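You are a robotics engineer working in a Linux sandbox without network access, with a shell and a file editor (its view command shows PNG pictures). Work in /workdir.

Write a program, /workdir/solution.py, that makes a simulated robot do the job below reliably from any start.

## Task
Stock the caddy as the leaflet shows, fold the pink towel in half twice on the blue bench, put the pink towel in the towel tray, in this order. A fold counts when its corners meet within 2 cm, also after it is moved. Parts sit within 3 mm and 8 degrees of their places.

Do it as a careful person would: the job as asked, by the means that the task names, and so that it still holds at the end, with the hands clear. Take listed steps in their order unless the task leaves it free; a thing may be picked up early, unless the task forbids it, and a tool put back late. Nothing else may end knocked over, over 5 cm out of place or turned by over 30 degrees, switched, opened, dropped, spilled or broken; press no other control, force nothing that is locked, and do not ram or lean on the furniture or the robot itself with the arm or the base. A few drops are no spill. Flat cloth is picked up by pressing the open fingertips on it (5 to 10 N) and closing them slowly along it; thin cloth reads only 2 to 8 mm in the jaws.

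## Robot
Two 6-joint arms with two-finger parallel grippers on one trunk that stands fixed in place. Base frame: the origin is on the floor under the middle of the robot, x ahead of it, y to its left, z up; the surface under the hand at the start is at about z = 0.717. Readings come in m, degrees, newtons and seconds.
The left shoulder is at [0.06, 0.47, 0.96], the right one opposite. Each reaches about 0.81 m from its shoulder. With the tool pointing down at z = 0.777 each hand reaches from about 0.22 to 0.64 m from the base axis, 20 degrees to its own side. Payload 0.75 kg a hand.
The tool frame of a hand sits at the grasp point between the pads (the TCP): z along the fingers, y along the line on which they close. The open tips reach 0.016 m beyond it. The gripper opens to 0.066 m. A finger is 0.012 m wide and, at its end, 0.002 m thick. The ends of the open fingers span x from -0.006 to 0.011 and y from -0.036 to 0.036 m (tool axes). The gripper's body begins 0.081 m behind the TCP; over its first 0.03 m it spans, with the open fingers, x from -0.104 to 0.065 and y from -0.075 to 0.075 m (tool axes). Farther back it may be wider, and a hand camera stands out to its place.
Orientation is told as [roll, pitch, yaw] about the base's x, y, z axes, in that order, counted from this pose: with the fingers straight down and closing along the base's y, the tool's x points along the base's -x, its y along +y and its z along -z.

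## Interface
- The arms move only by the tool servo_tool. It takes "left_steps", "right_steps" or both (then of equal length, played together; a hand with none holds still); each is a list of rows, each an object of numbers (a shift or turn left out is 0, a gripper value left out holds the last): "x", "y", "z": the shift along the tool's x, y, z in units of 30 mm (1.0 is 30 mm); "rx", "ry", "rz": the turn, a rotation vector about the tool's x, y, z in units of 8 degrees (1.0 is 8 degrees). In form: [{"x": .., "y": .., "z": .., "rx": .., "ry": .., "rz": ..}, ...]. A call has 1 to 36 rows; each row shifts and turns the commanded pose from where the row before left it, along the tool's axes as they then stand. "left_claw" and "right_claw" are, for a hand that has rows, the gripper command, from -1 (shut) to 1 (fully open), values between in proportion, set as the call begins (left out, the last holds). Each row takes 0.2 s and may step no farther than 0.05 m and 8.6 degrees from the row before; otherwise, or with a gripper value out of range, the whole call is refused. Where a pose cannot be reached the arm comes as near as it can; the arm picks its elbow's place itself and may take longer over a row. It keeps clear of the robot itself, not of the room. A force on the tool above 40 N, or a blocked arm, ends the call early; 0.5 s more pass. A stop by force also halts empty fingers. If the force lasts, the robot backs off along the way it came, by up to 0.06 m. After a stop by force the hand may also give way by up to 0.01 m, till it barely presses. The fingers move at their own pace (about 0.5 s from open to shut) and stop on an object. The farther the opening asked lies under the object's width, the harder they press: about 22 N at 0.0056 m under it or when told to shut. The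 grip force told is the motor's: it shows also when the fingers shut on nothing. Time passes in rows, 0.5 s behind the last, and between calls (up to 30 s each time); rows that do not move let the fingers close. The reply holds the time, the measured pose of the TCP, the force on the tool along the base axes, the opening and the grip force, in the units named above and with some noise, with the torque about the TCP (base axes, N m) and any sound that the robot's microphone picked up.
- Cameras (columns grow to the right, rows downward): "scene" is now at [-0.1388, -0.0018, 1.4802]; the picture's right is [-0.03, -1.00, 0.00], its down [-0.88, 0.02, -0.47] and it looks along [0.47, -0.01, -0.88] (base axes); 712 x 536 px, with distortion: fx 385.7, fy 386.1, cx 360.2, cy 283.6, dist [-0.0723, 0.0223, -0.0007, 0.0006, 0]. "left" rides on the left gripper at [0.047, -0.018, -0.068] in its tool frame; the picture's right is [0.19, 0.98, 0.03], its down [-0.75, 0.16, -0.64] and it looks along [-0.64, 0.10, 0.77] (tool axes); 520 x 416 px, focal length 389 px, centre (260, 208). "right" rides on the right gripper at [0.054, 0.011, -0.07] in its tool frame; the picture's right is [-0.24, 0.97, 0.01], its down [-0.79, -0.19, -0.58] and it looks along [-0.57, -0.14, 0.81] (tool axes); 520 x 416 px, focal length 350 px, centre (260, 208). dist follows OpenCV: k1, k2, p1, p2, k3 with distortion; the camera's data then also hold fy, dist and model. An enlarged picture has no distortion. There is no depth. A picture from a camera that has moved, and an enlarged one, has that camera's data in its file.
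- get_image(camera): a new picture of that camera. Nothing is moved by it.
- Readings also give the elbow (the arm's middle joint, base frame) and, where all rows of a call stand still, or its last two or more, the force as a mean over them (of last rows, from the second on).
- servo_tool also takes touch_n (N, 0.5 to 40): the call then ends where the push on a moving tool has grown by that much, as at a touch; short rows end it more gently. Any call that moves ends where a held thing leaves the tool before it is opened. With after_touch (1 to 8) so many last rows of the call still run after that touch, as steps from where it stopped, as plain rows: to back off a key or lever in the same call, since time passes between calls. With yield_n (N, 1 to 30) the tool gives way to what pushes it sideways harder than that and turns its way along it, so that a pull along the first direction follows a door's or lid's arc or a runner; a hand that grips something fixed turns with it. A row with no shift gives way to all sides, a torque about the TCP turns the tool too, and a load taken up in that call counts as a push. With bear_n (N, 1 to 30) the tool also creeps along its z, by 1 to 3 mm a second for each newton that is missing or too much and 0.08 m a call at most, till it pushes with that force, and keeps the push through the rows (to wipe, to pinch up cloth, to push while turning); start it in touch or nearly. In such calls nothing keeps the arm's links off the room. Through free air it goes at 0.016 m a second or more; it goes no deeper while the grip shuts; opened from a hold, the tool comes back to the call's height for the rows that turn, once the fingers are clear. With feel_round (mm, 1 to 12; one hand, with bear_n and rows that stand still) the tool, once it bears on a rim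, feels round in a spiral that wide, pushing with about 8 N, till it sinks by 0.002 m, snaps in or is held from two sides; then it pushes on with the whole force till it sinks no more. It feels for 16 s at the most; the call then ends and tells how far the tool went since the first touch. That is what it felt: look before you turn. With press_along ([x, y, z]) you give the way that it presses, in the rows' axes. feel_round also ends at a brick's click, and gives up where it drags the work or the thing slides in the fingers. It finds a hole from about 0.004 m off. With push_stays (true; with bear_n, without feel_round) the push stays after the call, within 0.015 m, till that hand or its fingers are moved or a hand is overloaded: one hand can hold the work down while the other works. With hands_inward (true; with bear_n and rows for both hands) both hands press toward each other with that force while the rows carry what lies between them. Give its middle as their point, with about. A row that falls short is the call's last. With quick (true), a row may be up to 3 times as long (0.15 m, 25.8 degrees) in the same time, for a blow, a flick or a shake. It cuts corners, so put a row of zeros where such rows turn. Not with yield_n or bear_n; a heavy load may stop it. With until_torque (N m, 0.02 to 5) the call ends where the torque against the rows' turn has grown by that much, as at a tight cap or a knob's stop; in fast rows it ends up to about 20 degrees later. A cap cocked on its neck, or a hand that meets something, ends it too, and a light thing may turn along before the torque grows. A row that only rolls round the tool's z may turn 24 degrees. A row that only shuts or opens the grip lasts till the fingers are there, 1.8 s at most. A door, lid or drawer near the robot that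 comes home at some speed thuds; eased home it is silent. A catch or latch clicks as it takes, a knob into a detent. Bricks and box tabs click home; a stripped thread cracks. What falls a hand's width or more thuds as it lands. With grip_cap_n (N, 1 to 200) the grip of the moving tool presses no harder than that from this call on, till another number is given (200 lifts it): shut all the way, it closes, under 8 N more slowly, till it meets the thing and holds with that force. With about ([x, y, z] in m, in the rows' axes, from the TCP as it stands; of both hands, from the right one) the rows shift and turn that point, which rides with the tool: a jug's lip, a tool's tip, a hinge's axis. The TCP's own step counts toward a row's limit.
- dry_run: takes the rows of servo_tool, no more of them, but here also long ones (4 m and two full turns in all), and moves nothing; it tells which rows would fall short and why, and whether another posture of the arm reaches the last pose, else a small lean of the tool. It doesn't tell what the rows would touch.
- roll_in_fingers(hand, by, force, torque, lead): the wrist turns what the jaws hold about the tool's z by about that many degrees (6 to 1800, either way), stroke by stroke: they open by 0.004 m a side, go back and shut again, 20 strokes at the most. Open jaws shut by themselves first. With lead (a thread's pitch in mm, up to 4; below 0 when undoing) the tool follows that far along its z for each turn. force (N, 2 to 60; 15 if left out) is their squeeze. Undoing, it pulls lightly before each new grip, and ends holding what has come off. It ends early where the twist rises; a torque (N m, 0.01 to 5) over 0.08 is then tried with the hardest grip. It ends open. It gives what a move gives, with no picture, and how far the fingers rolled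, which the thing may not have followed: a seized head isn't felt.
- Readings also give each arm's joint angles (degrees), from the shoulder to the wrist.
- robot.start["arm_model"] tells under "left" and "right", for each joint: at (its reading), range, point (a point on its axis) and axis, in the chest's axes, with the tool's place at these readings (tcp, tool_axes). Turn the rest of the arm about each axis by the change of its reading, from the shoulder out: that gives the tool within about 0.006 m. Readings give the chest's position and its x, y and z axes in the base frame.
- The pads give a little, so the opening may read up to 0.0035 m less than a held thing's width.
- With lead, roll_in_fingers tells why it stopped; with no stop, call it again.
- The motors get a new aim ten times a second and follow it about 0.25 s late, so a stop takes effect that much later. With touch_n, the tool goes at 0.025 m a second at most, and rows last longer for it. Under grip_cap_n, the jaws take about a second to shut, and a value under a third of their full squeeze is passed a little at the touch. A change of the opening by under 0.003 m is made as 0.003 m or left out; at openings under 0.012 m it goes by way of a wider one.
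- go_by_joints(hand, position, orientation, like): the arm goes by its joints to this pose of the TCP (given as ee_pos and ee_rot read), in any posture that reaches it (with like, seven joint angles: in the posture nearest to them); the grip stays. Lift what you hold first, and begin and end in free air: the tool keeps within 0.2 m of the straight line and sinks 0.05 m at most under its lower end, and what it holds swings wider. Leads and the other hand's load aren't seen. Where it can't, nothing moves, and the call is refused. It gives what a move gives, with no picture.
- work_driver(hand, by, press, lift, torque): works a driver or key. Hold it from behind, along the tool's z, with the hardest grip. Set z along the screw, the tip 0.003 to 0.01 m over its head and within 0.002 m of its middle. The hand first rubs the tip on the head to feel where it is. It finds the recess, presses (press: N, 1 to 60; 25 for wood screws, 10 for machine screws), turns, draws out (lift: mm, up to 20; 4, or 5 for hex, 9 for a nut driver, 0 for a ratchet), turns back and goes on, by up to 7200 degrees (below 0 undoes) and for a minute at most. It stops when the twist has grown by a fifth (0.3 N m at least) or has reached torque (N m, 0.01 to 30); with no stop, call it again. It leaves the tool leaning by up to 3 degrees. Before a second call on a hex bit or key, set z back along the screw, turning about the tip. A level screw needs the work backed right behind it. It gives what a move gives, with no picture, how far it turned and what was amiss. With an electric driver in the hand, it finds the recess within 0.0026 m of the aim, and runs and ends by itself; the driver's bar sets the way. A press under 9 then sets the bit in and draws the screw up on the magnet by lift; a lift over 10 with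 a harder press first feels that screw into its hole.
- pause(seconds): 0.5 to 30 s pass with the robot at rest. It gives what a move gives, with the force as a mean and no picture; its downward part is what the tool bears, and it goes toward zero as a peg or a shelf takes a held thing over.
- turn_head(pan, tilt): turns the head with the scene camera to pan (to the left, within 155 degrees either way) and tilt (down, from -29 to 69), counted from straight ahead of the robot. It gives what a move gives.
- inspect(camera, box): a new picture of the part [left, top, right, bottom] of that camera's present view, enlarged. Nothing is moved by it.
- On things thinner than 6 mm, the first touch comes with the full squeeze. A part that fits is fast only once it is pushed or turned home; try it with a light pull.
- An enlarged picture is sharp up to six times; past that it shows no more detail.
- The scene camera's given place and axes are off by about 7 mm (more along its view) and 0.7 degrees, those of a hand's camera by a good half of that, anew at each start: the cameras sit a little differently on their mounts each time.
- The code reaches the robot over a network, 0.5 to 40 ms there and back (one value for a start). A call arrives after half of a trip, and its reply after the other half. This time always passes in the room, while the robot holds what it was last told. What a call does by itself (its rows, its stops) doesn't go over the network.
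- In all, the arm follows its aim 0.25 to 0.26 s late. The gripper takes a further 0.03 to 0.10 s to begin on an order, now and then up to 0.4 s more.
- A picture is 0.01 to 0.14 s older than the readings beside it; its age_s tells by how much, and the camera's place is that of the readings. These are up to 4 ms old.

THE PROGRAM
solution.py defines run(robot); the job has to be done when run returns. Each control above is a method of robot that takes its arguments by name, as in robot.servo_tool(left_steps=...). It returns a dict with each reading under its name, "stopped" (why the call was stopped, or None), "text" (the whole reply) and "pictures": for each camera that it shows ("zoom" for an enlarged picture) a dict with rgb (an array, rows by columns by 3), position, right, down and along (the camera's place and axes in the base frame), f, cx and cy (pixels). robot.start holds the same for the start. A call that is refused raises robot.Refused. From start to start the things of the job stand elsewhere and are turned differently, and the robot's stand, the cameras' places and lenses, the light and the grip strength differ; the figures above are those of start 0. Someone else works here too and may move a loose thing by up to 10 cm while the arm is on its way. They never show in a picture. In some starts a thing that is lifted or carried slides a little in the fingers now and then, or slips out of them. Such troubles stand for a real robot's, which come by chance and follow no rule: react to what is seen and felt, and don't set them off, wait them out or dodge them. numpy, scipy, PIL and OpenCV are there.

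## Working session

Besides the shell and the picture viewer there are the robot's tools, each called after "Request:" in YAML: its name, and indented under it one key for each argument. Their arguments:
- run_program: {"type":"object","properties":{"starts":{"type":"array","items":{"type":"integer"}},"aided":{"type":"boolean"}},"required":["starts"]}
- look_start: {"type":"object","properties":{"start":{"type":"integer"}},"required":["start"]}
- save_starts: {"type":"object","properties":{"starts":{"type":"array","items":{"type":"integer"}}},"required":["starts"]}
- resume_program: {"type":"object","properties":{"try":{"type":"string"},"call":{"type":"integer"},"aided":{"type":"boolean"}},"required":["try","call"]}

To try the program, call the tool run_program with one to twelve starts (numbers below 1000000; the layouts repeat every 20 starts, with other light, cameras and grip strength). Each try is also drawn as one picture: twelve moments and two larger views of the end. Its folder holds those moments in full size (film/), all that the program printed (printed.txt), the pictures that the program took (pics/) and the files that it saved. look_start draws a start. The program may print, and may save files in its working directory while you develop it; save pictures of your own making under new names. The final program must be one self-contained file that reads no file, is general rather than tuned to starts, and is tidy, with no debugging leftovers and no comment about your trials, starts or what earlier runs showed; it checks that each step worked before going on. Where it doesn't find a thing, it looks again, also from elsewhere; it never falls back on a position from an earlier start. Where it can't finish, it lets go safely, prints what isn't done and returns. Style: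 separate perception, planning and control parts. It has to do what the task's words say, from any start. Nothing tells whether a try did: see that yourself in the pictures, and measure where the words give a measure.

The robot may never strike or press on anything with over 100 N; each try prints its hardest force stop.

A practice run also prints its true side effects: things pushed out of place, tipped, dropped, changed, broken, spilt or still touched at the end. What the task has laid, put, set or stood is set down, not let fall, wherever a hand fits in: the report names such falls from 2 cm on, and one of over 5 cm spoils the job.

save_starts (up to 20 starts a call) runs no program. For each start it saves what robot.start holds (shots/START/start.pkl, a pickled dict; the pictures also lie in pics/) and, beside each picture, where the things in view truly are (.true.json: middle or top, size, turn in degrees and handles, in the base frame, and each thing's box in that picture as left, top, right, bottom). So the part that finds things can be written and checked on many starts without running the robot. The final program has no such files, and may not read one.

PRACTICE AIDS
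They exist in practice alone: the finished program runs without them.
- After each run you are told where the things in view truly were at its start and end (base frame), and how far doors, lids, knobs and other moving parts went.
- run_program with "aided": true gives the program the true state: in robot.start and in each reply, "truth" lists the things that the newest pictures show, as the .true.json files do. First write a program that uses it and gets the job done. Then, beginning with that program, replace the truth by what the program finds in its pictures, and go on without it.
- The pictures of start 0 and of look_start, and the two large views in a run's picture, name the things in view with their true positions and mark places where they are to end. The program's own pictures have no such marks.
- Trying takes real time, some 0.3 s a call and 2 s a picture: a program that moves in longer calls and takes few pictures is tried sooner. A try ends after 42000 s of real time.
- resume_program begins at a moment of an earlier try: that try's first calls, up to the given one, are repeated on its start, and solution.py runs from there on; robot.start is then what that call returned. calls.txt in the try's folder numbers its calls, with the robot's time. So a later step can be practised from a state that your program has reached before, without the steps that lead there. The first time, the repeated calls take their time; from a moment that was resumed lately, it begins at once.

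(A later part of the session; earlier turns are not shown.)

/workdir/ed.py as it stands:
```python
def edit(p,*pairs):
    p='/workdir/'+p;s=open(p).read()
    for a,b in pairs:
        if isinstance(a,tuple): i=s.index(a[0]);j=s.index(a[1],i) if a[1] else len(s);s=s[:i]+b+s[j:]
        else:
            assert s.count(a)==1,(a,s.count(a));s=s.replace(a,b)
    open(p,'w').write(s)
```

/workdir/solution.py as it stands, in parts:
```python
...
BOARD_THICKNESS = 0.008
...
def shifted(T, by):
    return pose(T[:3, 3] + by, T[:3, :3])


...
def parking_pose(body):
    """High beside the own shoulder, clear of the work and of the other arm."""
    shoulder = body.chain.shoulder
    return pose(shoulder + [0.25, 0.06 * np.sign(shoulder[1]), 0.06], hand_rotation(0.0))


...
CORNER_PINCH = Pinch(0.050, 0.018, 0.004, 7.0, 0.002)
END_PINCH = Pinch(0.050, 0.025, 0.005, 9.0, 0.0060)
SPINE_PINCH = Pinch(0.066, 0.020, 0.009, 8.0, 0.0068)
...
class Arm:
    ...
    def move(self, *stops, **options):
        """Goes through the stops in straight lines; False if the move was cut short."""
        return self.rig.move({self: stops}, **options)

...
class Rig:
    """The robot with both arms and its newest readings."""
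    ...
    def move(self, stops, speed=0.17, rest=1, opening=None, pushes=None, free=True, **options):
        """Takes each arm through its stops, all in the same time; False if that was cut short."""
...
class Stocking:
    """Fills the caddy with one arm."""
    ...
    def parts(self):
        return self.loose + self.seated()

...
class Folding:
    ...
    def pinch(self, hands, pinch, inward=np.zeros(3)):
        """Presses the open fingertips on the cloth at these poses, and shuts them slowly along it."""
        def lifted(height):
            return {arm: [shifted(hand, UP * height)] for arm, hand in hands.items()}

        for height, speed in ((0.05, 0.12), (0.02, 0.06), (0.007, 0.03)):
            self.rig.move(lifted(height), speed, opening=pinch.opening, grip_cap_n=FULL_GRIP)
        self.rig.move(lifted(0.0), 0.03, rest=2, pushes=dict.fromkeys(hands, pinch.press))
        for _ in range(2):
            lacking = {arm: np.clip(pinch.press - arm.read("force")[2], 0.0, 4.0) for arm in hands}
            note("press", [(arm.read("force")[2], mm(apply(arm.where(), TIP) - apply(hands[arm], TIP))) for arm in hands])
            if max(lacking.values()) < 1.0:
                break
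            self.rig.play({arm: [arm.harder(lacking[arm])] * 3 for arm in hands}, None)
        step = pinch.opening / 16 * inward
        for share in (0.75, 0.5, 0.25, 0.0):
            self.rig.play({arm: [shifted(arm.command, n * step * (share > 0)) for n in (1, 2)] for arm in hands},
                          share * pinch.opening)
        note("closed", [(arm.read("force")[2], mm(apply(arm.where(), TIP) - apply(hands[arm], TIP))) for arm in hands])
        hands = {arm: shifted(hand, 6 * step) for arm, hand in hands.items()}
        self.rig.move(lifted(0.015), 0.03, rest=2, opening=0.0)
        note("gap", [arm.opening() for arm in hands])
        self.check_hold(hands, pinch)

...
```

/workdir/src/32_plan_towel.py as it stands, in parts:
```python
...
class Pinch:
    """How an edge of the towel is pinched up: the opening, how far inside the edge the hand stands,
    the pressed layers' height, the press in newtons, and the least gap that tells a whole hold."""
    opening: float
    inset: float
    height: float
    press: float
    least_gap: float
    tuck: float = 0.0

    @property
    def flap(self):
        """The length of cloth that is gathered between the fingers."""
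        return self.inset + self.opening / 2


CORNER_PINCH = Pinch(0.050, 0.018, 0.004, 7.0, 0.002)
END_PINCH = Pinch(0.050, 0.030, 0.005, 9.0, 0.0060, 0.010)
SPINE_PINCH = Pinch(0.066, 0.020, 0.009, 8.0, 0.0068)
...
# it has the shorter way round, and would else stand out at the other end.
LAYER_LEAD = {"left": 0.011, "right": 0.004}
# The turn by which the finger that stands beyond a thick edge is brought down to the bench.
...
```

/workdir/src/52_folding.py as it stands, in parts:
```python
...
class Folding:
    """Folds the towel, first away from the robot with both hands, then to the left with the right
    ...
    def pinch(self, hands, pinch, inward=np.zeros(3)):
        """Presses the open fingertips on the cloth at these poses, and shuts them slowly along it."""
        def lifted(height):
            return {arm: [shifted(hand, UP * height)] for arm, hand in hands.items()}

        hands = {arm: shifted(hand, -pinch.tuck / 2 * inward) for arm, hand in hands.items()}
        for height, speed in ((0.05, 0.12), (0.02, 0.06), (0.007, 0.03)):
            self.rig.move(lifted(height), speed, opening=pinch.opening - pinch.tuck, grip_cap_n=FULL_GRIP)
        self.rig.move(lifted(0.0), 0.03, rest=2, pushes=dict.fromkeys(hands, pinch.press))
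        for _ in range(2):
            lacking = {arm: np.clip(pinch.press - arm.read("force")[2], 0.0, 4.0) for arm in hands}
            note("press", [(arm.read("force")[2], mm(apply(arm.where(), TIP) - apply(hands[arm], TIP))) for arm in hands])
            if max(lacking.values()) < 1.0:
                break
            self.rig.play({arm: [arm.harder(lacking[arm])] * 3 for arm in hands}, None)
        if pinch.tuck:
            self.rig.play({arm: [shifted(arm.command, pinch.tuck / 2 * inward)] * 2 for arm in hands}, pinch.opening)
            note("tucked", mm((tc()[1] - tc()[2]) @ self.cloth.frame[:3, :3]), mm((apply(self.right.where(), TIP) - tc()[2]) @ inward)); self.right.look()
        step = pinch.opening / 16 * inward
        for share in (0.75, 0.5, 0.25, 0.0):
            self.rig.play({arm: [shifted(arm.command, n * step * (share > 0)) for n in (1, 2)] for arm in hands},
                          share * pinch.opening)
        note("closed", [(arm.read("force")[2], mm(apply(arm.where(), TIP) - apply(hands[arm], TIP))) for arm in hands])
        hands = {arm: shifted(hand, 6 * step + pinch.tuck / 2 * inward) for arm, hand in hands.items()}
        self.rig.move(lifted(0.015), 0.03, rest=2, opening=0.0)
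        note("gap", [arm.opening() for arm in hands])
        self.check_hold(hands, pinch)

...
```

```bash
cd /workdir && cat src/40_control.py src/50_task.py devhook.py ex2.py ex12.py tw.sh ed.py
```

```text
# ======================================================================
# Control
# ======================================================================

# Friction: a joint trails its command by its play, which grows with each metre that the arm
# is stretched out; so does the shoulder's droop.
PLAY = np.radians([0.25, 0.2, 0.4, 0.15, 0.15, 0.15])
PLAY_PER_METRE = np.radians([0.0, 1.0, 0.0, 0.0, 0.0, 0.0])
DROOP_PER_METRE = np.radians([0.0, -1.2, 0.0, 0.0, 0.0, 0.0])
# The share of a joint's miss that is added to its later commands.
LEARNING = np.array([0.6, 0.7, 0.7, 0.4, 0.4, 0.4])
# Newton metres that a joint gives for each radian by which its command leads it.
STIFFNESS = np.array([43.0, 265.0, 227.0, 10.0, 37.0, 10.0])
MOST_ROWS = 36


class Arm:
    """One arm. Poses given to it and by it are true ones, as far as it is calibrated."""

    def __init__(self, rig, side):
        self.rig, self.side = rig, side
        start = rig.robot.start
        chest = pose(start["chest position"],
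                     Rotation.from_matrix(np.array(start["chest axes"]).T).as_matrix())
        self.body = Body(Chain(start["arm_model"][side], chest),
                         inverse(self.reading()) @ told_camera(start["pictures"][side]))
        self.command = self.reading()
        self.bias = np.zeros(6)
        self.balance = np.ones(3)

    def read(self, name):
        return self.rig.state[f"{self.side}_{name}"]

    def reading(self):
        rotation = Rotation.from_euler("xyz", self.read("ee_rot"), degrees=True).as_matrix()
        return pose(self.read("ee_pos"), rotation @ FINGERS_DOWN)

    def joints(self):
        chain = self.body.chain
        return chain.solve(self.reading(), np.radians(self.read("joint angles"))[chain.used])

    def where(self):
        return self.body.tool(self.joints())

    def opening(self):
        return self.read("finger_gap")

    def view_of(self, picture):
        return View(picture, self.body, self.joints(), self.opening(), self.balance)

    def look(self):
        return self.view_of(self.rig.robot.get_image(camera=self.side)["pictures"][self.side])

    def friction(self, T):
        """Each joint's play with the hand at this pose, and the middle of that play."""
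        stretch = flat_distance(T[:3, 3], self.body.chain.shoulder)
        return PLAY + PLAY_PER_METRE * stretch, self.bias + DROOP_PER_METRE * stretch

    def give(self, joints):
        """How far the joints' commands lead them for each newton with which the tips push down."""
        tool, J = self.body.chain.forward(joints + self.body.errors[:6], jacobian=True)
        return J.T @ np.r_[-UP, np.cross(tool[:3, :3] @ TIP, -UP)] / STIFFNESS

    def commands_for(self, path, push=0.0):
        """Commanded poses that take the hand along a path, leading each joint by its play and
        by what it takes to push down with so many newtons."""
        q = self.joints()
        lead = self.body.chain.solve(self.command, q) - q - self.friction(self.command)[1]
        commands = []
        for T in path:
            before, q = q, self.body.joints_for(T, q)
            play, middle = self.friction(T)
            lead = np.clip(np.clip(lead, -play, play) + 5 * (q - before), -play, play)
            commands.append(self.body.chain.forward(q + middle + lead + push * self.give(q)))
        return commands

    def harder(self, newtons):
        """The command with which the tips push down by so many newtons more."""
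        q = self.joints()
        return self.body.chain.forward(self.body.chain.solve(self.command, q) + newtons * self.give(q))

    def learn(self, target):
        q = self.joints()
        miss = np.clip(self.body.joints_for(target, q) - q, -0.012, 0.012)
        self.bias = self.bias + LEARNING * miss

    def move(self, *stops, **options):
        """Goes through the stops in straight lines; False if the move was cut short."""
        return self.rig.move({self: stops}, **options)

    def grip(self, opening, rest=2, **options):
        return self.rig.grip([self], opening, rest, **options)

    def miss(self, target, point):
        """How far a point of the tool is beside its target, and how far above it."""
        error = apply(self.where(), point) - apply(target, point)
        return float(np.hypot(*error[:2])), float(error[2])

    def press(self, target, point):
        """Goes gently down to a target that may be blocked; how far above it the hand stays."""
        self.move(target, speed=0.03, free=False)
        short = self.miss(target, point)[1]
        self.learn(shifted(target, UP * short))
        return short

    def lower(self, target, heights):
        """Comes down over a target in stages, each of which corrects the one before."""
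        return all(self.move(shifted(target, UP * height), speed=0.03 + 1.5 * (height - heights[-1]))
                   for height in heights)


def rows_for(A, B, speed):
    swing = 4 * np.linalg.norm(rotvec(A[:3, :3].T @ between(A, B, 0.25)[:3, :3]))
    return max(np.linalg.norm(B[:3, 3] - A[:3, 3]) / (0.2 * speed), swing / np.radians(6.5), 1)


def trace_paths(ways, speed):
    """For each list of stops the poses, one for each row, along straight lines through them."""
    legs = [list(zip(stops, stops[1:])) for stops in ways]
    counts = np.ceil(np.max([[rows_for(A, B, speed) for A, B in way] for way in legs], 0)).astype(int)
    return [[between(A, B, (k + 1) / rows) for (A, B), rows in zip(way, counts) for k in range(rows)]
            for way in legs]


def row_between(A, B):
    step = inverse(A) @ B
    values = np.r_[step[:3, 3] / 0.03, np.degrees(rotvec(step[:3, :3])) / 8]
    return dict(zip(("x", "y", "z", "rx", "ry", "rz"), map(float, values)))


def rows_needed(A, B):
    step = inverse(A) @ B
    return int(max(np.linalg.norm(step[:3, 3]) / 0.048,
                   np.linalg.norm(rotvec(step[:3, :3])) / np.radians(8.3))) + 1


class Rig:
    """The robot with both arms and its newest readings."""

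    def __init__(self, robot):
        self.robot, self.state = robot, robot.start
        self.left, self.right = Arm(self, "left"), Arm(self, "right")

    def move(self, stops, speed=0.17, rest=1, opening=None, pushes=None, free=True, **options):
        """Takes each arm through its stops, all in the same time; False if that was cut short."""
        arms = list(stops)
        paths = trace_paths([[arm.where(), *stops[arm]] for arm in arms], speed)
        whole = self.play({arm: arm.commands_for(path + path[-1:] * rest, pushes[arm] if pushes else 0.0)
                           for arm, path in zip(arms, paths)}, opening, **options)
        if whole and free and not pushes:
            for arm in arms:
                arm.learn(stops[arm][-1])
        return whole

    def grip(self, arms, opening, rest=2, **options):
        return self.play({arm: [arm.command] * rest for arm in arms}, opening, **options)

    def play(self, commands, opening, **options):
        """Plays equally long lists of commanded poses; False if that was cut short."""
        arms = list(commands)
        steps, last = [], [arm.command for arm in arms]
        for poses in zip(*commands.values()):
            count = max(rows_needed(A, B) for A, B in zip(last, poses))
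            steps += [[between(A, B, (k + 1) / count) for A, B in zip(last, poses)]
                      for k in range(count)]
            last = poses
        return all(self._call(arms, steps[first:first + MOST_ROWS], opening, options)
                   for first in range(0, len(steps), MOST_ROWS))

    def _call(self, arms, steps, opening, options):
        call = dict(options)
        for arm, poses in zip(arms, zip(*steps)):
            call[f"{arm.side}_steps"] = [row_between(A, B)
                                         for A, B in zip((arm.command, *poses), poses)]
            if opening is not None:
                call[f"{arm.side}_claw"] = float(2 * np.clip(opening / FULL_OPENING, 0, 1) - 1)
        self.state = self.robot.servo_tool(**call)
        whole = not self.state["stopped"] and "out of reach" not in self.state["text"]
        for arm, last in zip(arms, steps[-1]):
            arm.command = last
            if not whole:
                arm.command, arm.bias = arm.reading(), np.zeros(6)
        return whole


# ======================================================================
# The job
# ======================================================================

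# Distance, yaw, lean and roll of the looks at the caddy that calibrate the left arm.
CALIBRATION_LOOKS = ((0.40, 0, 10, 0), (0.30, -70, 0, 0), (0.27, -40, -18, 0), (0.30, 0, -8, -18),
                     (0.24, 0, 0, 0), (0.27, 80, -8, 0), (0.33, 35, 10, 10))
# The same for looks at the board, each after its target in the caddy's frame.
BOARD_LOOKS = ((-0.17, 0.0, 0.40, 0, -22, 0), (-0.22, 0.06, 0.33, 0, -25, 6),
               (-0.22, -0.06, 0.33, 0, -25, -6), (-0.14, 0.0, 0.34, -40, 0, 0))
PART_GRIP = 18
MOST_SETBACKS = 6
# Where a part is tried, relative to the middle of its hole.
ENTRY_TRIES = (*np.zeros((3, 3)), *(0.0018 * circle(4)), *(0.003 * circle(6)))


def look_at(arm, target, distance, yaw, lean, roll, lowest):
    """Takes the camera to a view of the target, the hand no lower than this, and looks."""
    T = viewpoint(arm.body, target, distance, yaw, lean, roll)
    T[2, 3] = max(T[2, 3], lowest)
    arm.move(within_reach(arm.body, T), rest=4)
    return arm.look()


def search_caddy(arm, view, height, scale=1.0):
    """A view that shows the caddy, this one or another, and the caddy as it is seen there."""
    lookouts = [pose([0.33, y, height + 0.3], hand_rotation(0.0, np.radians(lean)))
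                for lean in (-5, -25) for y in (0.32, 0.2, 0.44, 0.0)]
    while True:
        caddy = find_caddy(view, height, scale)
        if caddy:
            return view, caddy
        if not lookouts:
            raise Failure("the caddy was not found")
        arm.move(within_reach(arm.body, lookouts.pop(0)), rest=4)
        view = arm.look()


class Stocking:
    """Fills the caddy with one arm."""

    def __init__(self, arm):
        self.arm, self.body = arm, arm.body
        self.caddy, self.loose, self.filled = None, [], []

    def seated(self):
        return [self.caddy.part_in(hole) for hole in self.filled]

    def parts(self):
        return self.loose + self.seated()

    def clear_height(self):
        """Above the tops of all parts."""
        return self.caddy.board_height + 0.080 * self.caddy.scale + 0.014

    def measure(self):
        """Finds the caddy and the parts, and calibrates the arm on them."""
        arm, height = self.arm, TOLD_BENCH_HEIGHT + 0.03
        for farther in (0.0, 0.03, -0.02):
            view, caddy = search_caddy(arm, arm.look(), height)
            arm.balance = arm.balance * board_balance(view, caddy)
            middle = view.on_level(view.project(caddy.frame[:3, 3]), height)
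            views = [look_at(arm, middle, distance + farther, *angles, height + 0.12)
                     for distance, *angles in CALIBRATION_LOOKS]
            found = [(v, v.project(seen.point(RING_CENTRES)))
                     for v in (view, *views) if (seen := find_caddy(v, height))]
            if len(found) < 6:
                continue
            self.caddy, miss = calibrate_on_caddy(self.body, views, found, caddy)
            note("calib", len(found), miss, np.degrees(self.body.errors[:6]), self.body.errors[6:] * 1e3, self.caddy.scale, self.caddy.frame[:3, 3] * 1e3)
            if miss < 2.0:
                board_views = self.survey()
                self.caddy, miss = calibrate_on_caddy(self.body, views + board_views, found,
                                                      self.caddy, self.loose)
                note("calib", len(found), miss, np.degrees(self.body.errors[:6]), self.body.errors[6:] * 1e3, self.caddy.scale, self.caddy.frame[:3, 3] * 1e3)
                KEEP['left'] = self.body.errors; KEEP['caddy'] = (self.caddy.frame, self.caddy.scale); KEEP['left_balance'] = arm.balance
                return self.read_board(board_views)
            self.body.errors = np.zeros(12)
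        raise Failure("the caddy could not be measured")

    def find_caddy_again(self):
        """After somebody has moved it."""
        caddy = self.caddy
        for distance in (0.42, 0.28):
            view = look_at(self.arm, caddy.point([0.03, 0, 0]), distance, 0, -10, 0,
                           self.clear_height() + 0.09)
            view, seen = search_caddy(self.arm, view, caddy.top, caddy.scale)
            middle = view.on_level(view.project(seen.frame[:3, 3]), caddy.top)
            caddy = levelled(Caddy(pose(middle, seen.frame[:3, :3]), caddy.scale))
        self.caddy = caddy

    def survey(self):
        yaw = np.degrees(bearing(self.caddy.frame[:3, 0]))
        views = [look_at(self.arm, apply(self.caddy.frame, [x, y, 0]), distance, yaw + turned, *tilt,
                         self.clear_height() + 0.04)
                 for x, y, distance, turned, *tilt in BOARD_LOOKS]
        self.read_board(views)
        return views

    def read_board(self, views):
        wanted = [KINDS[hole[0]] for hole in HOLES if hole not in self.filled]
        self.loose = find_parts(views, self.caddy, wanted, self.seated())

    def over(self, T, below=0.0):
        """The pose lifted clear of the parts' tops; what is held hangs this far below the tips."""
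        return shifted(T, UP * max(0.0, self.clear_height() + below - apply(T, TIP)[2]))

    def run(self):
        self.measure()
        for step in LEAFLET_STEPS:
            setbacks = 0
            while holes := [h for h in HOLES if KINDS[h[0]] in step and h not in self.filled]:
                try:
                    self.transfer(*plan_step(self.body, self.caddy, holes, self.loose, self.seated())[1:])
                except Failure as failure:
                    note("FAIL", failure)
                    self.arm.grip(self.arm.opening() + 0.008)
                    self.arm.move(self.over(self.arm.where()), speed=0.08)
                    self.arm.grip(FULL_OPENING)
                    setbacks += 1
                    if setbacks > 3:
                        raise
                    self.survey()

    def transfer(self, part, hole):
        if part is None:
            raise Failure("a part was not found")
        self.loose.remove(part)
        part, grasp = self.approach(part, hole)
        held = self.take(part, grasp)
        held = self.carry(held, grasp, hole)
        held = self.enter(held, grasp, hole)
        self.set_down(held, grasp, hole)
        self.check_seat(hole)
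        self.filled.append(hole)

    def approach(self, part, hole):
        """Looks at the part from close by, and plans the grasp on what is seen."""
        grasp = plan_grasp(self.body, part, self.caddy.seat(hole), self.parts())
        hover = self.over(drawn_back(hand_on(part, grasp.take_yaw, grasp.lean)))
        self.arm.move(hover, rest=3, opening=FULL_OPENING)
        fit = fit_part(part, [self.arm.look()], standing_freedom(part.kind), self.parts())
        note(part.kind.name, np.degrees([grasp.take_yaw, grasp.set_yaw, grasp.lean]).round(), "hover", fit.agreeing, fit.sought, (fit.part.foot - part.foot) * 1e3)
        if fit.share < 0.4:
            raise Failure(f"the {part.kind.name} is not where it was")
        return fit.part, plan_grasp(self.body, fit.part, self.caddy.seat(hole), self.parts())

    def take(self, part, grasp):
        arm, hand = self.arm, hand_on(part, grasp.take_yaw, grasp.lean)
        arm.move(self.over(hand), opening=opening_for(part, hand, TAKING_PLAY))
        over = part.foot[2] + part.height + 0.005 - apply(hand, TIP)[2]
        arm.lower(hand, (over + 0.012, over, 0.007, 0.0))
        note("at grasp", np.array(arm.miss(hand, TIP)) * 1e3)
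        arm.grip(0.0, rest=4, grip_cap_n=PART_GRIP)
        return self.see_in_hand(part.at(inverse(arm.where()) @ part.frame), arm.look())

    def check_hold(self, held):
        if not -0.005 < self.arm.opening() - held.width(np.eye(4)) < 0.003:
            raise Failure(f"the {held.kind.name} is not in the hand")

    def see_in_hand(self, held, view):
        self.check_hold(held)
        fit = fit_held_part(held, view, self.parts())
        new = fit.part
        note("in hand", fit.agreeing, fit.sought, "heart", (new.heart - held.heart) * 1e3, "foot", (new.foot - held.foot) * 1e3, "tilt", np.degrees((view.tool @ new.frame)[:2, 2]))
        return fit.part if fit.share > 0.3 else held

    def hand_for(self, held, grasp, hole):
        """The hand's pose with the held part seated in its hole."""
        seat = self.caddy.seat(hole)
        turned = grasp.set_yaw - yaw_of(seat @ inverse(held.frame))
        if any(held.kind.core):
            turned -= wrap(turned, np.pi)
        return seat @ pose(np.zeros(3), turn(UP * turned)) @ inverse(held.frame)

    def carry(self, held, grasp, hole):
        arm, below = self.arm, np.linalg.norm(held.foot - TIP)
        arm.move(self.over(arm.where(), below), speed=0.06, rest=0)
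        for _ in range(3):
            self.check_hold(held)
            arm.move(self.over(drawn_back(self.hand_for(held, grasp, hole)), below), rest=3)
            view = arm.look()
            held = self.see_in_hand(held, view)
            caddy = track_caddy(view, self.caddy, self.seated(),
                                [held.at(view.tool @ held.frame), *self.loose])
            if caddy:
                self.caddy = caddy
                arm.move(self.over(self.hand_for(held, grasp, hole), below))
                return held
            self.find_caddy_again()
        raise Failure("the caddy is not where it was seen")

    def enter(self, held, grasp, hole):
        """Brings the part's foot into the mouth of its hole; on the rim, lifts and tries again."""
        arm, depth = self.arm, HOLE_DEPTH * self.caddy.scale
        arm.lower(self.hand_for(held, grasp, hole), depth + np.array([0.035, 0.016]))
        for aside in ENTRY_TRIES:
            held = self.see_in_hand(held, arm.look())
            rim = shifted(self.hand_for(held, grasp, hole), aside + UP * depth)
            arm.lower(rim, (0.004,))
            for _ in range(3):
                self.check_hold(held)
                short = arm.press(shifted(rim, -0.007 * UP), held.foot)
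                note("entering", (apply(arm.where(), held.foot) - apply(rim, held.foot)) * 1e3, arm.read("force"))
                if short < 0.003:
                    break
            held = self.see_in_hand(held, arm.look())
            if apply(arm.where(), held.foot)[2] < self.caddy.top - 0.004:
                return held
            arm.move(shifted(arm.where(), 0.014 * UP), speed=0.05)
        raise Failure(f"the {held.kind.name} does not go into its hole")

    def set_down(self, held, grasp, hole):
        arm, home = self.arm, self.hand_for(held, grasp, hole)
        for _ in range(4):
            short = arm.press(shifted(home, -0.002 * UP), held.foot)
            note("home", (apply(arm.where(), held.foot) - apply(home, held.foot)) * 1e3, arm.read("force"))
            if short < 0.004:
                break
        arm.grip(opening_for(held, np.eye(4), RELEASE_PLAY), rest=3)
        arm.move(shifted(home, UP * 0.012), speed=0.04)
        arm.move(self.over(home), speed=0.08)

    def check_seat(self, hole):
        self.arm.move(drawn_back(self.arm.where()), rest=4, opening=FULL_OPENING)
        part = self.caddy.part_in(hole)
        fit = fit_part(part, [self.arm.look()], [0.004, 0.004, 0.003, 0, 0, 0], self.parts())
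        note("seated", fit.agreeing, fit.sought, (fit.part.foot - part.foot) * 1e3)



# ---- development hooks (not part of the final program)
import pickle, time, traceback
np.set_printoptions(precision=4, suppress=True, linewidth=220, formatter={"float": lambda x: "%.3f" % x if abs(x) < 1 and _FINE[0] else "%.1f" % x})
_FINE = [False]
_OUT = []
_SPY = []
def note(*a):
    s = _SPY[0] if _SPY else None
    _OUT.append((f"[{len(s.calls)} {s.t:.0f}s] " if s else "") + " ".join("%.4g" % x if isinstance(x, (float, np.floating)) else str(x) for x in a).replace("\n", " "))
class Spy:
    def __init__(self, robot):
        self.r = robot; self.start = robot.start; self.Refused = robot.Refused; self.calls = []; self.t = 0; self.truth = robot.start.get("truth")
    def __getattr__(self, name):
        def call(**k):
            r = getattr(self.r, name)(**k)
            self.calls.append((name, k, r)); self.t = r.get("t", self.t); self.truth = r.get("truth") or self.truth
            if r.get("stopped") or "out of reach" in r["text"] or "sound" in r["text"]:
                note("!!", r.get("stopped"), {a: r[a] for a in r if "reach" in a or "sound" in a})
            return r
        return call
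def true(name):
    return [t for t in (_SPY[0].truth or []) if t["name"] == name] if _SPY else []
_run = run
def run(robot):
    spy = Spy(robot); _SPY[:] = [spy]; del _OUT[:]; t0 = time.time(); c0 = time.process_time()
    try:
        _run(spy)
    except Exception:
        note("EXC", traceback.format_exc().splitlines()[-1], [(f.name, f.line[:40]) for f in traceback.extract_tb(__import__("sys").exc_info()[2])[:1:-1]]); print(traceback.format_exc()[-60:])
    note("wall", time.time() - t0, "cpu", time.process_time() - c0)
    open("out.txt", "w").write("\n".join(_OUT) + "\n")
    pickle.dump(dict(start=spy.start, calls=spy.calls, keep=KEEP), open("log.pkl", "wb"))
KEEP = {}
def tc():
    t=true('pink towel')
    if t: KEEP['tc']=np.array(t[0]['own_corners'])+KEEP.get('off',0)
    return KEEP.get('tc',np.zeros((4,3))).copy()
def mm(x): return np.round(np.nan_to_num(np.asarray(x))*1e3).astype(int).tolist()
def gap4(X):
    c=tc();d=(c[[0,1,2]]-c[3])@np.array([X,np.cross(UP,X),UP]).T
    return 'x',mm(d[:,0]),'y',mm(d[:,1]),'xy',mm(max(np.linalg.norm((a-b)[:2]) for a in c for b in c)),'3d',mm(max(np.linalg.norm(a-b) for a in c for b in c))
def run(robot):
    rig=Rig(robot)
    rig.right.move(parking_pose(rig.right.body))
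    Stocking(rig.left).run()
def run(robot):
    rig=Rig(robot)
    rig.right.move(parking_pose(rig.right.body))
    S=Stocking(rig.left);S.measure()
    F=Folding(rig,S.caddy.board_height-BOARD_THICKNESS,S.parts());F.measure()
    KEEP['off']=at_height((F.cloth.corners-tc()).mean(0),0);F.measure=lambda:0
    F.run()
for d in runs/$1_start*; do echo == $d; grep -e FOLD -e LAID -e ' gap' -e EXC -e FAIL -e sightings -e thud -e 'in tray' $2 $d/out.txt | cut -d' ' -f3- | tr -d "'," | cut -c1-260 | tr '\n' ';'; echo; done
def edit(p,*pairs):
    p='/workdir/'+p;s=open(p).read()
    for a,b in pairs:
        if isinstance(a,tuple): i=s.index(a[0]);j=s.index(a[1],i) if a[1] else len(s);s=s[:i]+b+s[j:]
        else:
            assert s.count(a)==1,(a,s.count(a));s=s.replace(a,b)
    open(p,'w').write(s)
```

```bash
cd /workdir && python3 - <<'E'
from ed import edit
edit('src/32_plan_towel.py',("    tuck: float = 0.0\n",""),("Pinch(0.050, 0.030, 0.005, 9.0, 0.0060, 0.010)","Pinch(0.050, 0.025, 0.005, 9.0, 0.0060)"),('"right": 0.004}','"right": 0.006}'))
edit('src/52_folding.py',("        hands = {arm: shifted(hand, -pinch.tuck / 2 * inward) for arm, hand in hands.items()}\n",""),
("opening=pinch.opening - pinch.tuck,","opening=pinch.opening,"),
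(("        if pinch.tuck:","        step = pinch.opening / 16"),""),
("6 * step + pinch.tuck / 2 * inward","6 * step"))
E
cat > src/60_run.py <<'E'


def run(robot):
    rig = Rig(robot)
    rig.right.move(parking_pose(rig.right.body))
    stocking = Stocking(rig.left)
    stocking.run()
    Folding(rig, stocking.caddy.board_height - BOARD_THICKNESS, stocking.parts()).run()
    rig.move({arm: [parking_pose(arm.body)] for arm in (rig.left, rig.right)})
E
./build.sh ex12.py; diff <(sed -n '/def pinch(self/,/def carry/p' solution.py) <(sed -n '/def pinch(self/,/def carry/p' runs/032_start9/solution.py); cat lib.py replay.py calls.py mkres.py; ls runs | tail -30
```

```text
import glob
def note(*a): print(*a)
def true(n): return []
KEEP={}
for _f in sorted(glob.glob('/workdir/src/*.py')): exec(compile(open(_f).read(),_f,'exec'))
from dev import start,truth,rmat,mont,pickle,json
class FakeRobot:
    def __init__(s,st): s.start=st
def bgr(v): return np.clip(v.rgb,0,255).astype(np.uint8)[:,:,::-1].copy()
def load(d,balance=True):
    """rig, list of views (with .call, .truth, .side) of a logged run"""
    L=pickle.load(open(d+'/log.pkl','rb'));rig=Rig(FakeRobot(L['start']));K=L['keep'];V=[]
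    for a in(rig.left,rig.right):
        if a.side in K: a.body.errors=K[a.side]
        if balance and a.side+'_balance' in K: a.balance=K[a.side+'_balance']
    for i,(name,k,r) in enumerate(L['calls']):
        if 'left_ee_pos' in r: rig.state=r
        if name in('get_image','inspect') and k['camera']!='scene':
            v=getattr(rig,k['camera']).view_of(list(r['pictures'].values())[0]);v.call=i+1;v.truth=r.get('truth');v.side=k['camera'];V.append(v)
    return rig,V,(Caddy(*K['caddy']) if 'caddy' in K else None),L
def truth_map(caddy,tr):
    """transform from true base frame to the arm's calibrated frame, by the caddy"""
    t=[t for t in tr if t['name']=='hygiene caddy'][0]
    yaw=bearing(caddy.frame[:3,0]);ty=yaw+wrap(np.radians(t['turn'] if 'turn' in t else t['yaw'])-yaw,np.pi/2)
    F=pose([t['centre'][0],t['centre'][1],t['centre'][2]+t['size'][2]/2],turn(UP*ty))
    return caddy.frame@inverse(F)
def replay(L,side='left'):
    """(call number, call, reply, commanded joints, read joints) for each servo call"""
    rig=Rig(FakeRobot(L['start']));arm=getattr(rig,side);C=arm.reading();out=[]
    for i,(name,k,r) in enumerate(L['calls']):
        if name!='servo_tool' or side+'_steps' not in k: continue
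        for w in k[side+'_steps']: C=C@twist(np.r_[np.array([w[a] for a in 'xyz'])*.03,np.radians([w['r'+a]*8 for a in 'xyz'])])
        rig.state=r;q=arm.joints();out.append((i+1,k,r,arm.body.chain.solve(C,q),q))
        if r['stopped'] or 'out of reach' in r['text']: C=arm.reading()
    return out
def show_fit(part,v,others=(),size=400,span=.001,margin=.25):
    px=v.project(part.hull());c=(px.max(0)+px.min(0))/2;w=(px.max(0)-px.min(0)).max()*(1+margin);k=size/w
    A=np.array([[k,0,size/2-k*c[0]],[0,k,size/2-k*c[1]]]);im=cv2.warpAffine(bgr(v),A,(size,size),flags=cv2.INTER_CUBIC)
    f=lambda p:tuple(np.round(A@[*p,1]).astype(int).tolist())
    for p in v.project(apply(part.frame,expected_edges(part,v)[0])): cv2.circle(im,f(p),1,(255,255,0),-1)
    for p in trace_part(part,v,others,span)[1]: cv2.circle(im,f(p),1,(255,0,255),-1)
    return im
"""replay.py RUN start : run solution.py against the logged replies (loosely matched)"""
import sys,pickle,runpy,os
L=pickle.load(open(f'/workdir/runs/{sys.argv[1]}_start{sys.argv[2]}/log.pkl','rb'))
class End(BaseException): pass
class R:
    start=L['start'];Refused=type('Refused',(Exception,),{});i=0;last=L['start']
    def servo_tool(s,**k):
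        if s.i>=len(L['calls']): raise RuntimeError('END OF LOG')
        if L['calls'][s.i][0]=='servo_tool': s.last=L['calls'][s.i][2];s.i+=1
        return s.last
    def get_image(s,camera,**k):
        while s.i<len(L['calls']) and L['calls'][s.i][1].get('camera')!=camera:
            if L['calls'][s.i][0]=='servo_tool': s.last.update(L['calls'][s.i][2])
            s.i+=1
        if s.i>=len(L['calls']): raise RuntimeError('END OF LOG')
        s.i+=1;return L['calls'][s.i-1][2]
    inspect=get_image
os.makedirs('/workdir/tmp/rp',exist_ok=True);os.chdir('/workdir/tmp/rp')
runpy.run_path('/workdir/solution.py')['run'](R());print(open('out.txt').read())
import sys,pickle,numpy as np
from mont import mont
# usage: calls.py RUN cols width start:call,call ...
ims=[];lab=[]
for a in sys.argv[4:]:
    s,cs=a.split(':');L=pickle.load(open(f'runs/{sys.argv[1]}_start{s}/log.pkl','rb'))
    for c in map(int,cs.split(',')):
        while L['calls'][c-1][0] not in('get_image','inspect'): c-=1
        n,k,r=L['calls'][c-1];im=np.array(list(r['pictures'].values())[0]['rgb'],np.uint8)[:,:,::-1]
        ims.append((im if k['camera']=='scene' else im[::-1,::-1]).copy());lab.append(f'{s}:{c} {k["camera"][0]}')
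mont(ims,int(sys.argv[2]),'tmp/m.png',int(sys.argv[3]),lab)
"""mkres.py RUN start : writes res.py with what a resumed program needs"""
import sys,pickle,numpy as np
L=pickle.load(open(f'runs/{sys.argv[1]}_start{sys.argv[2]}/log.pkl','rb'))
def plain(x):
    if isinstance(x,dict): return {k:plain(v) for k,v in x.items() if k not in('rgb','truth','text')}
    if isinstance(x,(np.ndarray,np.floating)): return x.tolist()
    if isinstance(x,(list,tuple)): return [plain(v) for v in x]
    return x
open('res.py','w').write(f'''
START0={plain(L['start'])!r}
KEEP0={plain(L['keep'])!r}
def resumed(robot):
    now=robot.start;robot.start=START0;rig=Rig(robot);rig.state=now
    KEEP.update({{k:(np.array(v) if k!='caddy' else (np.array(v[0]),v[1])) for k,v in KEEP0.items()}})
    for a in(rig.left,rig.right):
        a.command=a.reading()
        if a.side in KEEP: a.body.errors=KEEP[a.side];a.balance=KEEP[a.side+'_balance']
    return rig
''')
if len(sys.argv)>3:
    from lib import *
    import re
    d=f'runs/{sys.argv[1]}_start{sys.argv[2]}';n=int(sys.argv[3]);rig,V,c,L=load(d)
    S=[(int(m[1]),int(m[2]),int(m[3])) for l in open(d+'/out.txt') if (m:=re.match(r'\[(\d+) \d+s\] survey (\d) \[\S+ \S+ (\d+)',l)) and int(m[1])<=n]
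    for name,like,sel in(('CLOTH0',pinkness,[s for s in S if s[2]/1e3<L['keep']['bench']+.0175]),('TRAY0',tealness,[s for s in S if s[2]/1e3>L['keep']['bench']+.0175])):
        k,cnt,z=sel[-1];o=Chart([v for v in V if v.call<=k][-cnt:],z/1e3).outline(like)
        open('res.py','a').write(f'{name}=Outline(np.array({o.points.round(4).tolist()}),np.zeros((0,3)))\n')
022_start0
022_start14
022_start16
022_start2
023_start0
023_start13
023_start16
023_start19
023_start2
024_start13
025_start13
026_start13
027_start13
028_start18
028_start4
028_start5
028_start7
028_start8
028_start9
029_start4
030_start13
031_start4
032_start11
032_start18
032_start19
032_start7
032_start8
032_start9
033_start8
034_start9
```

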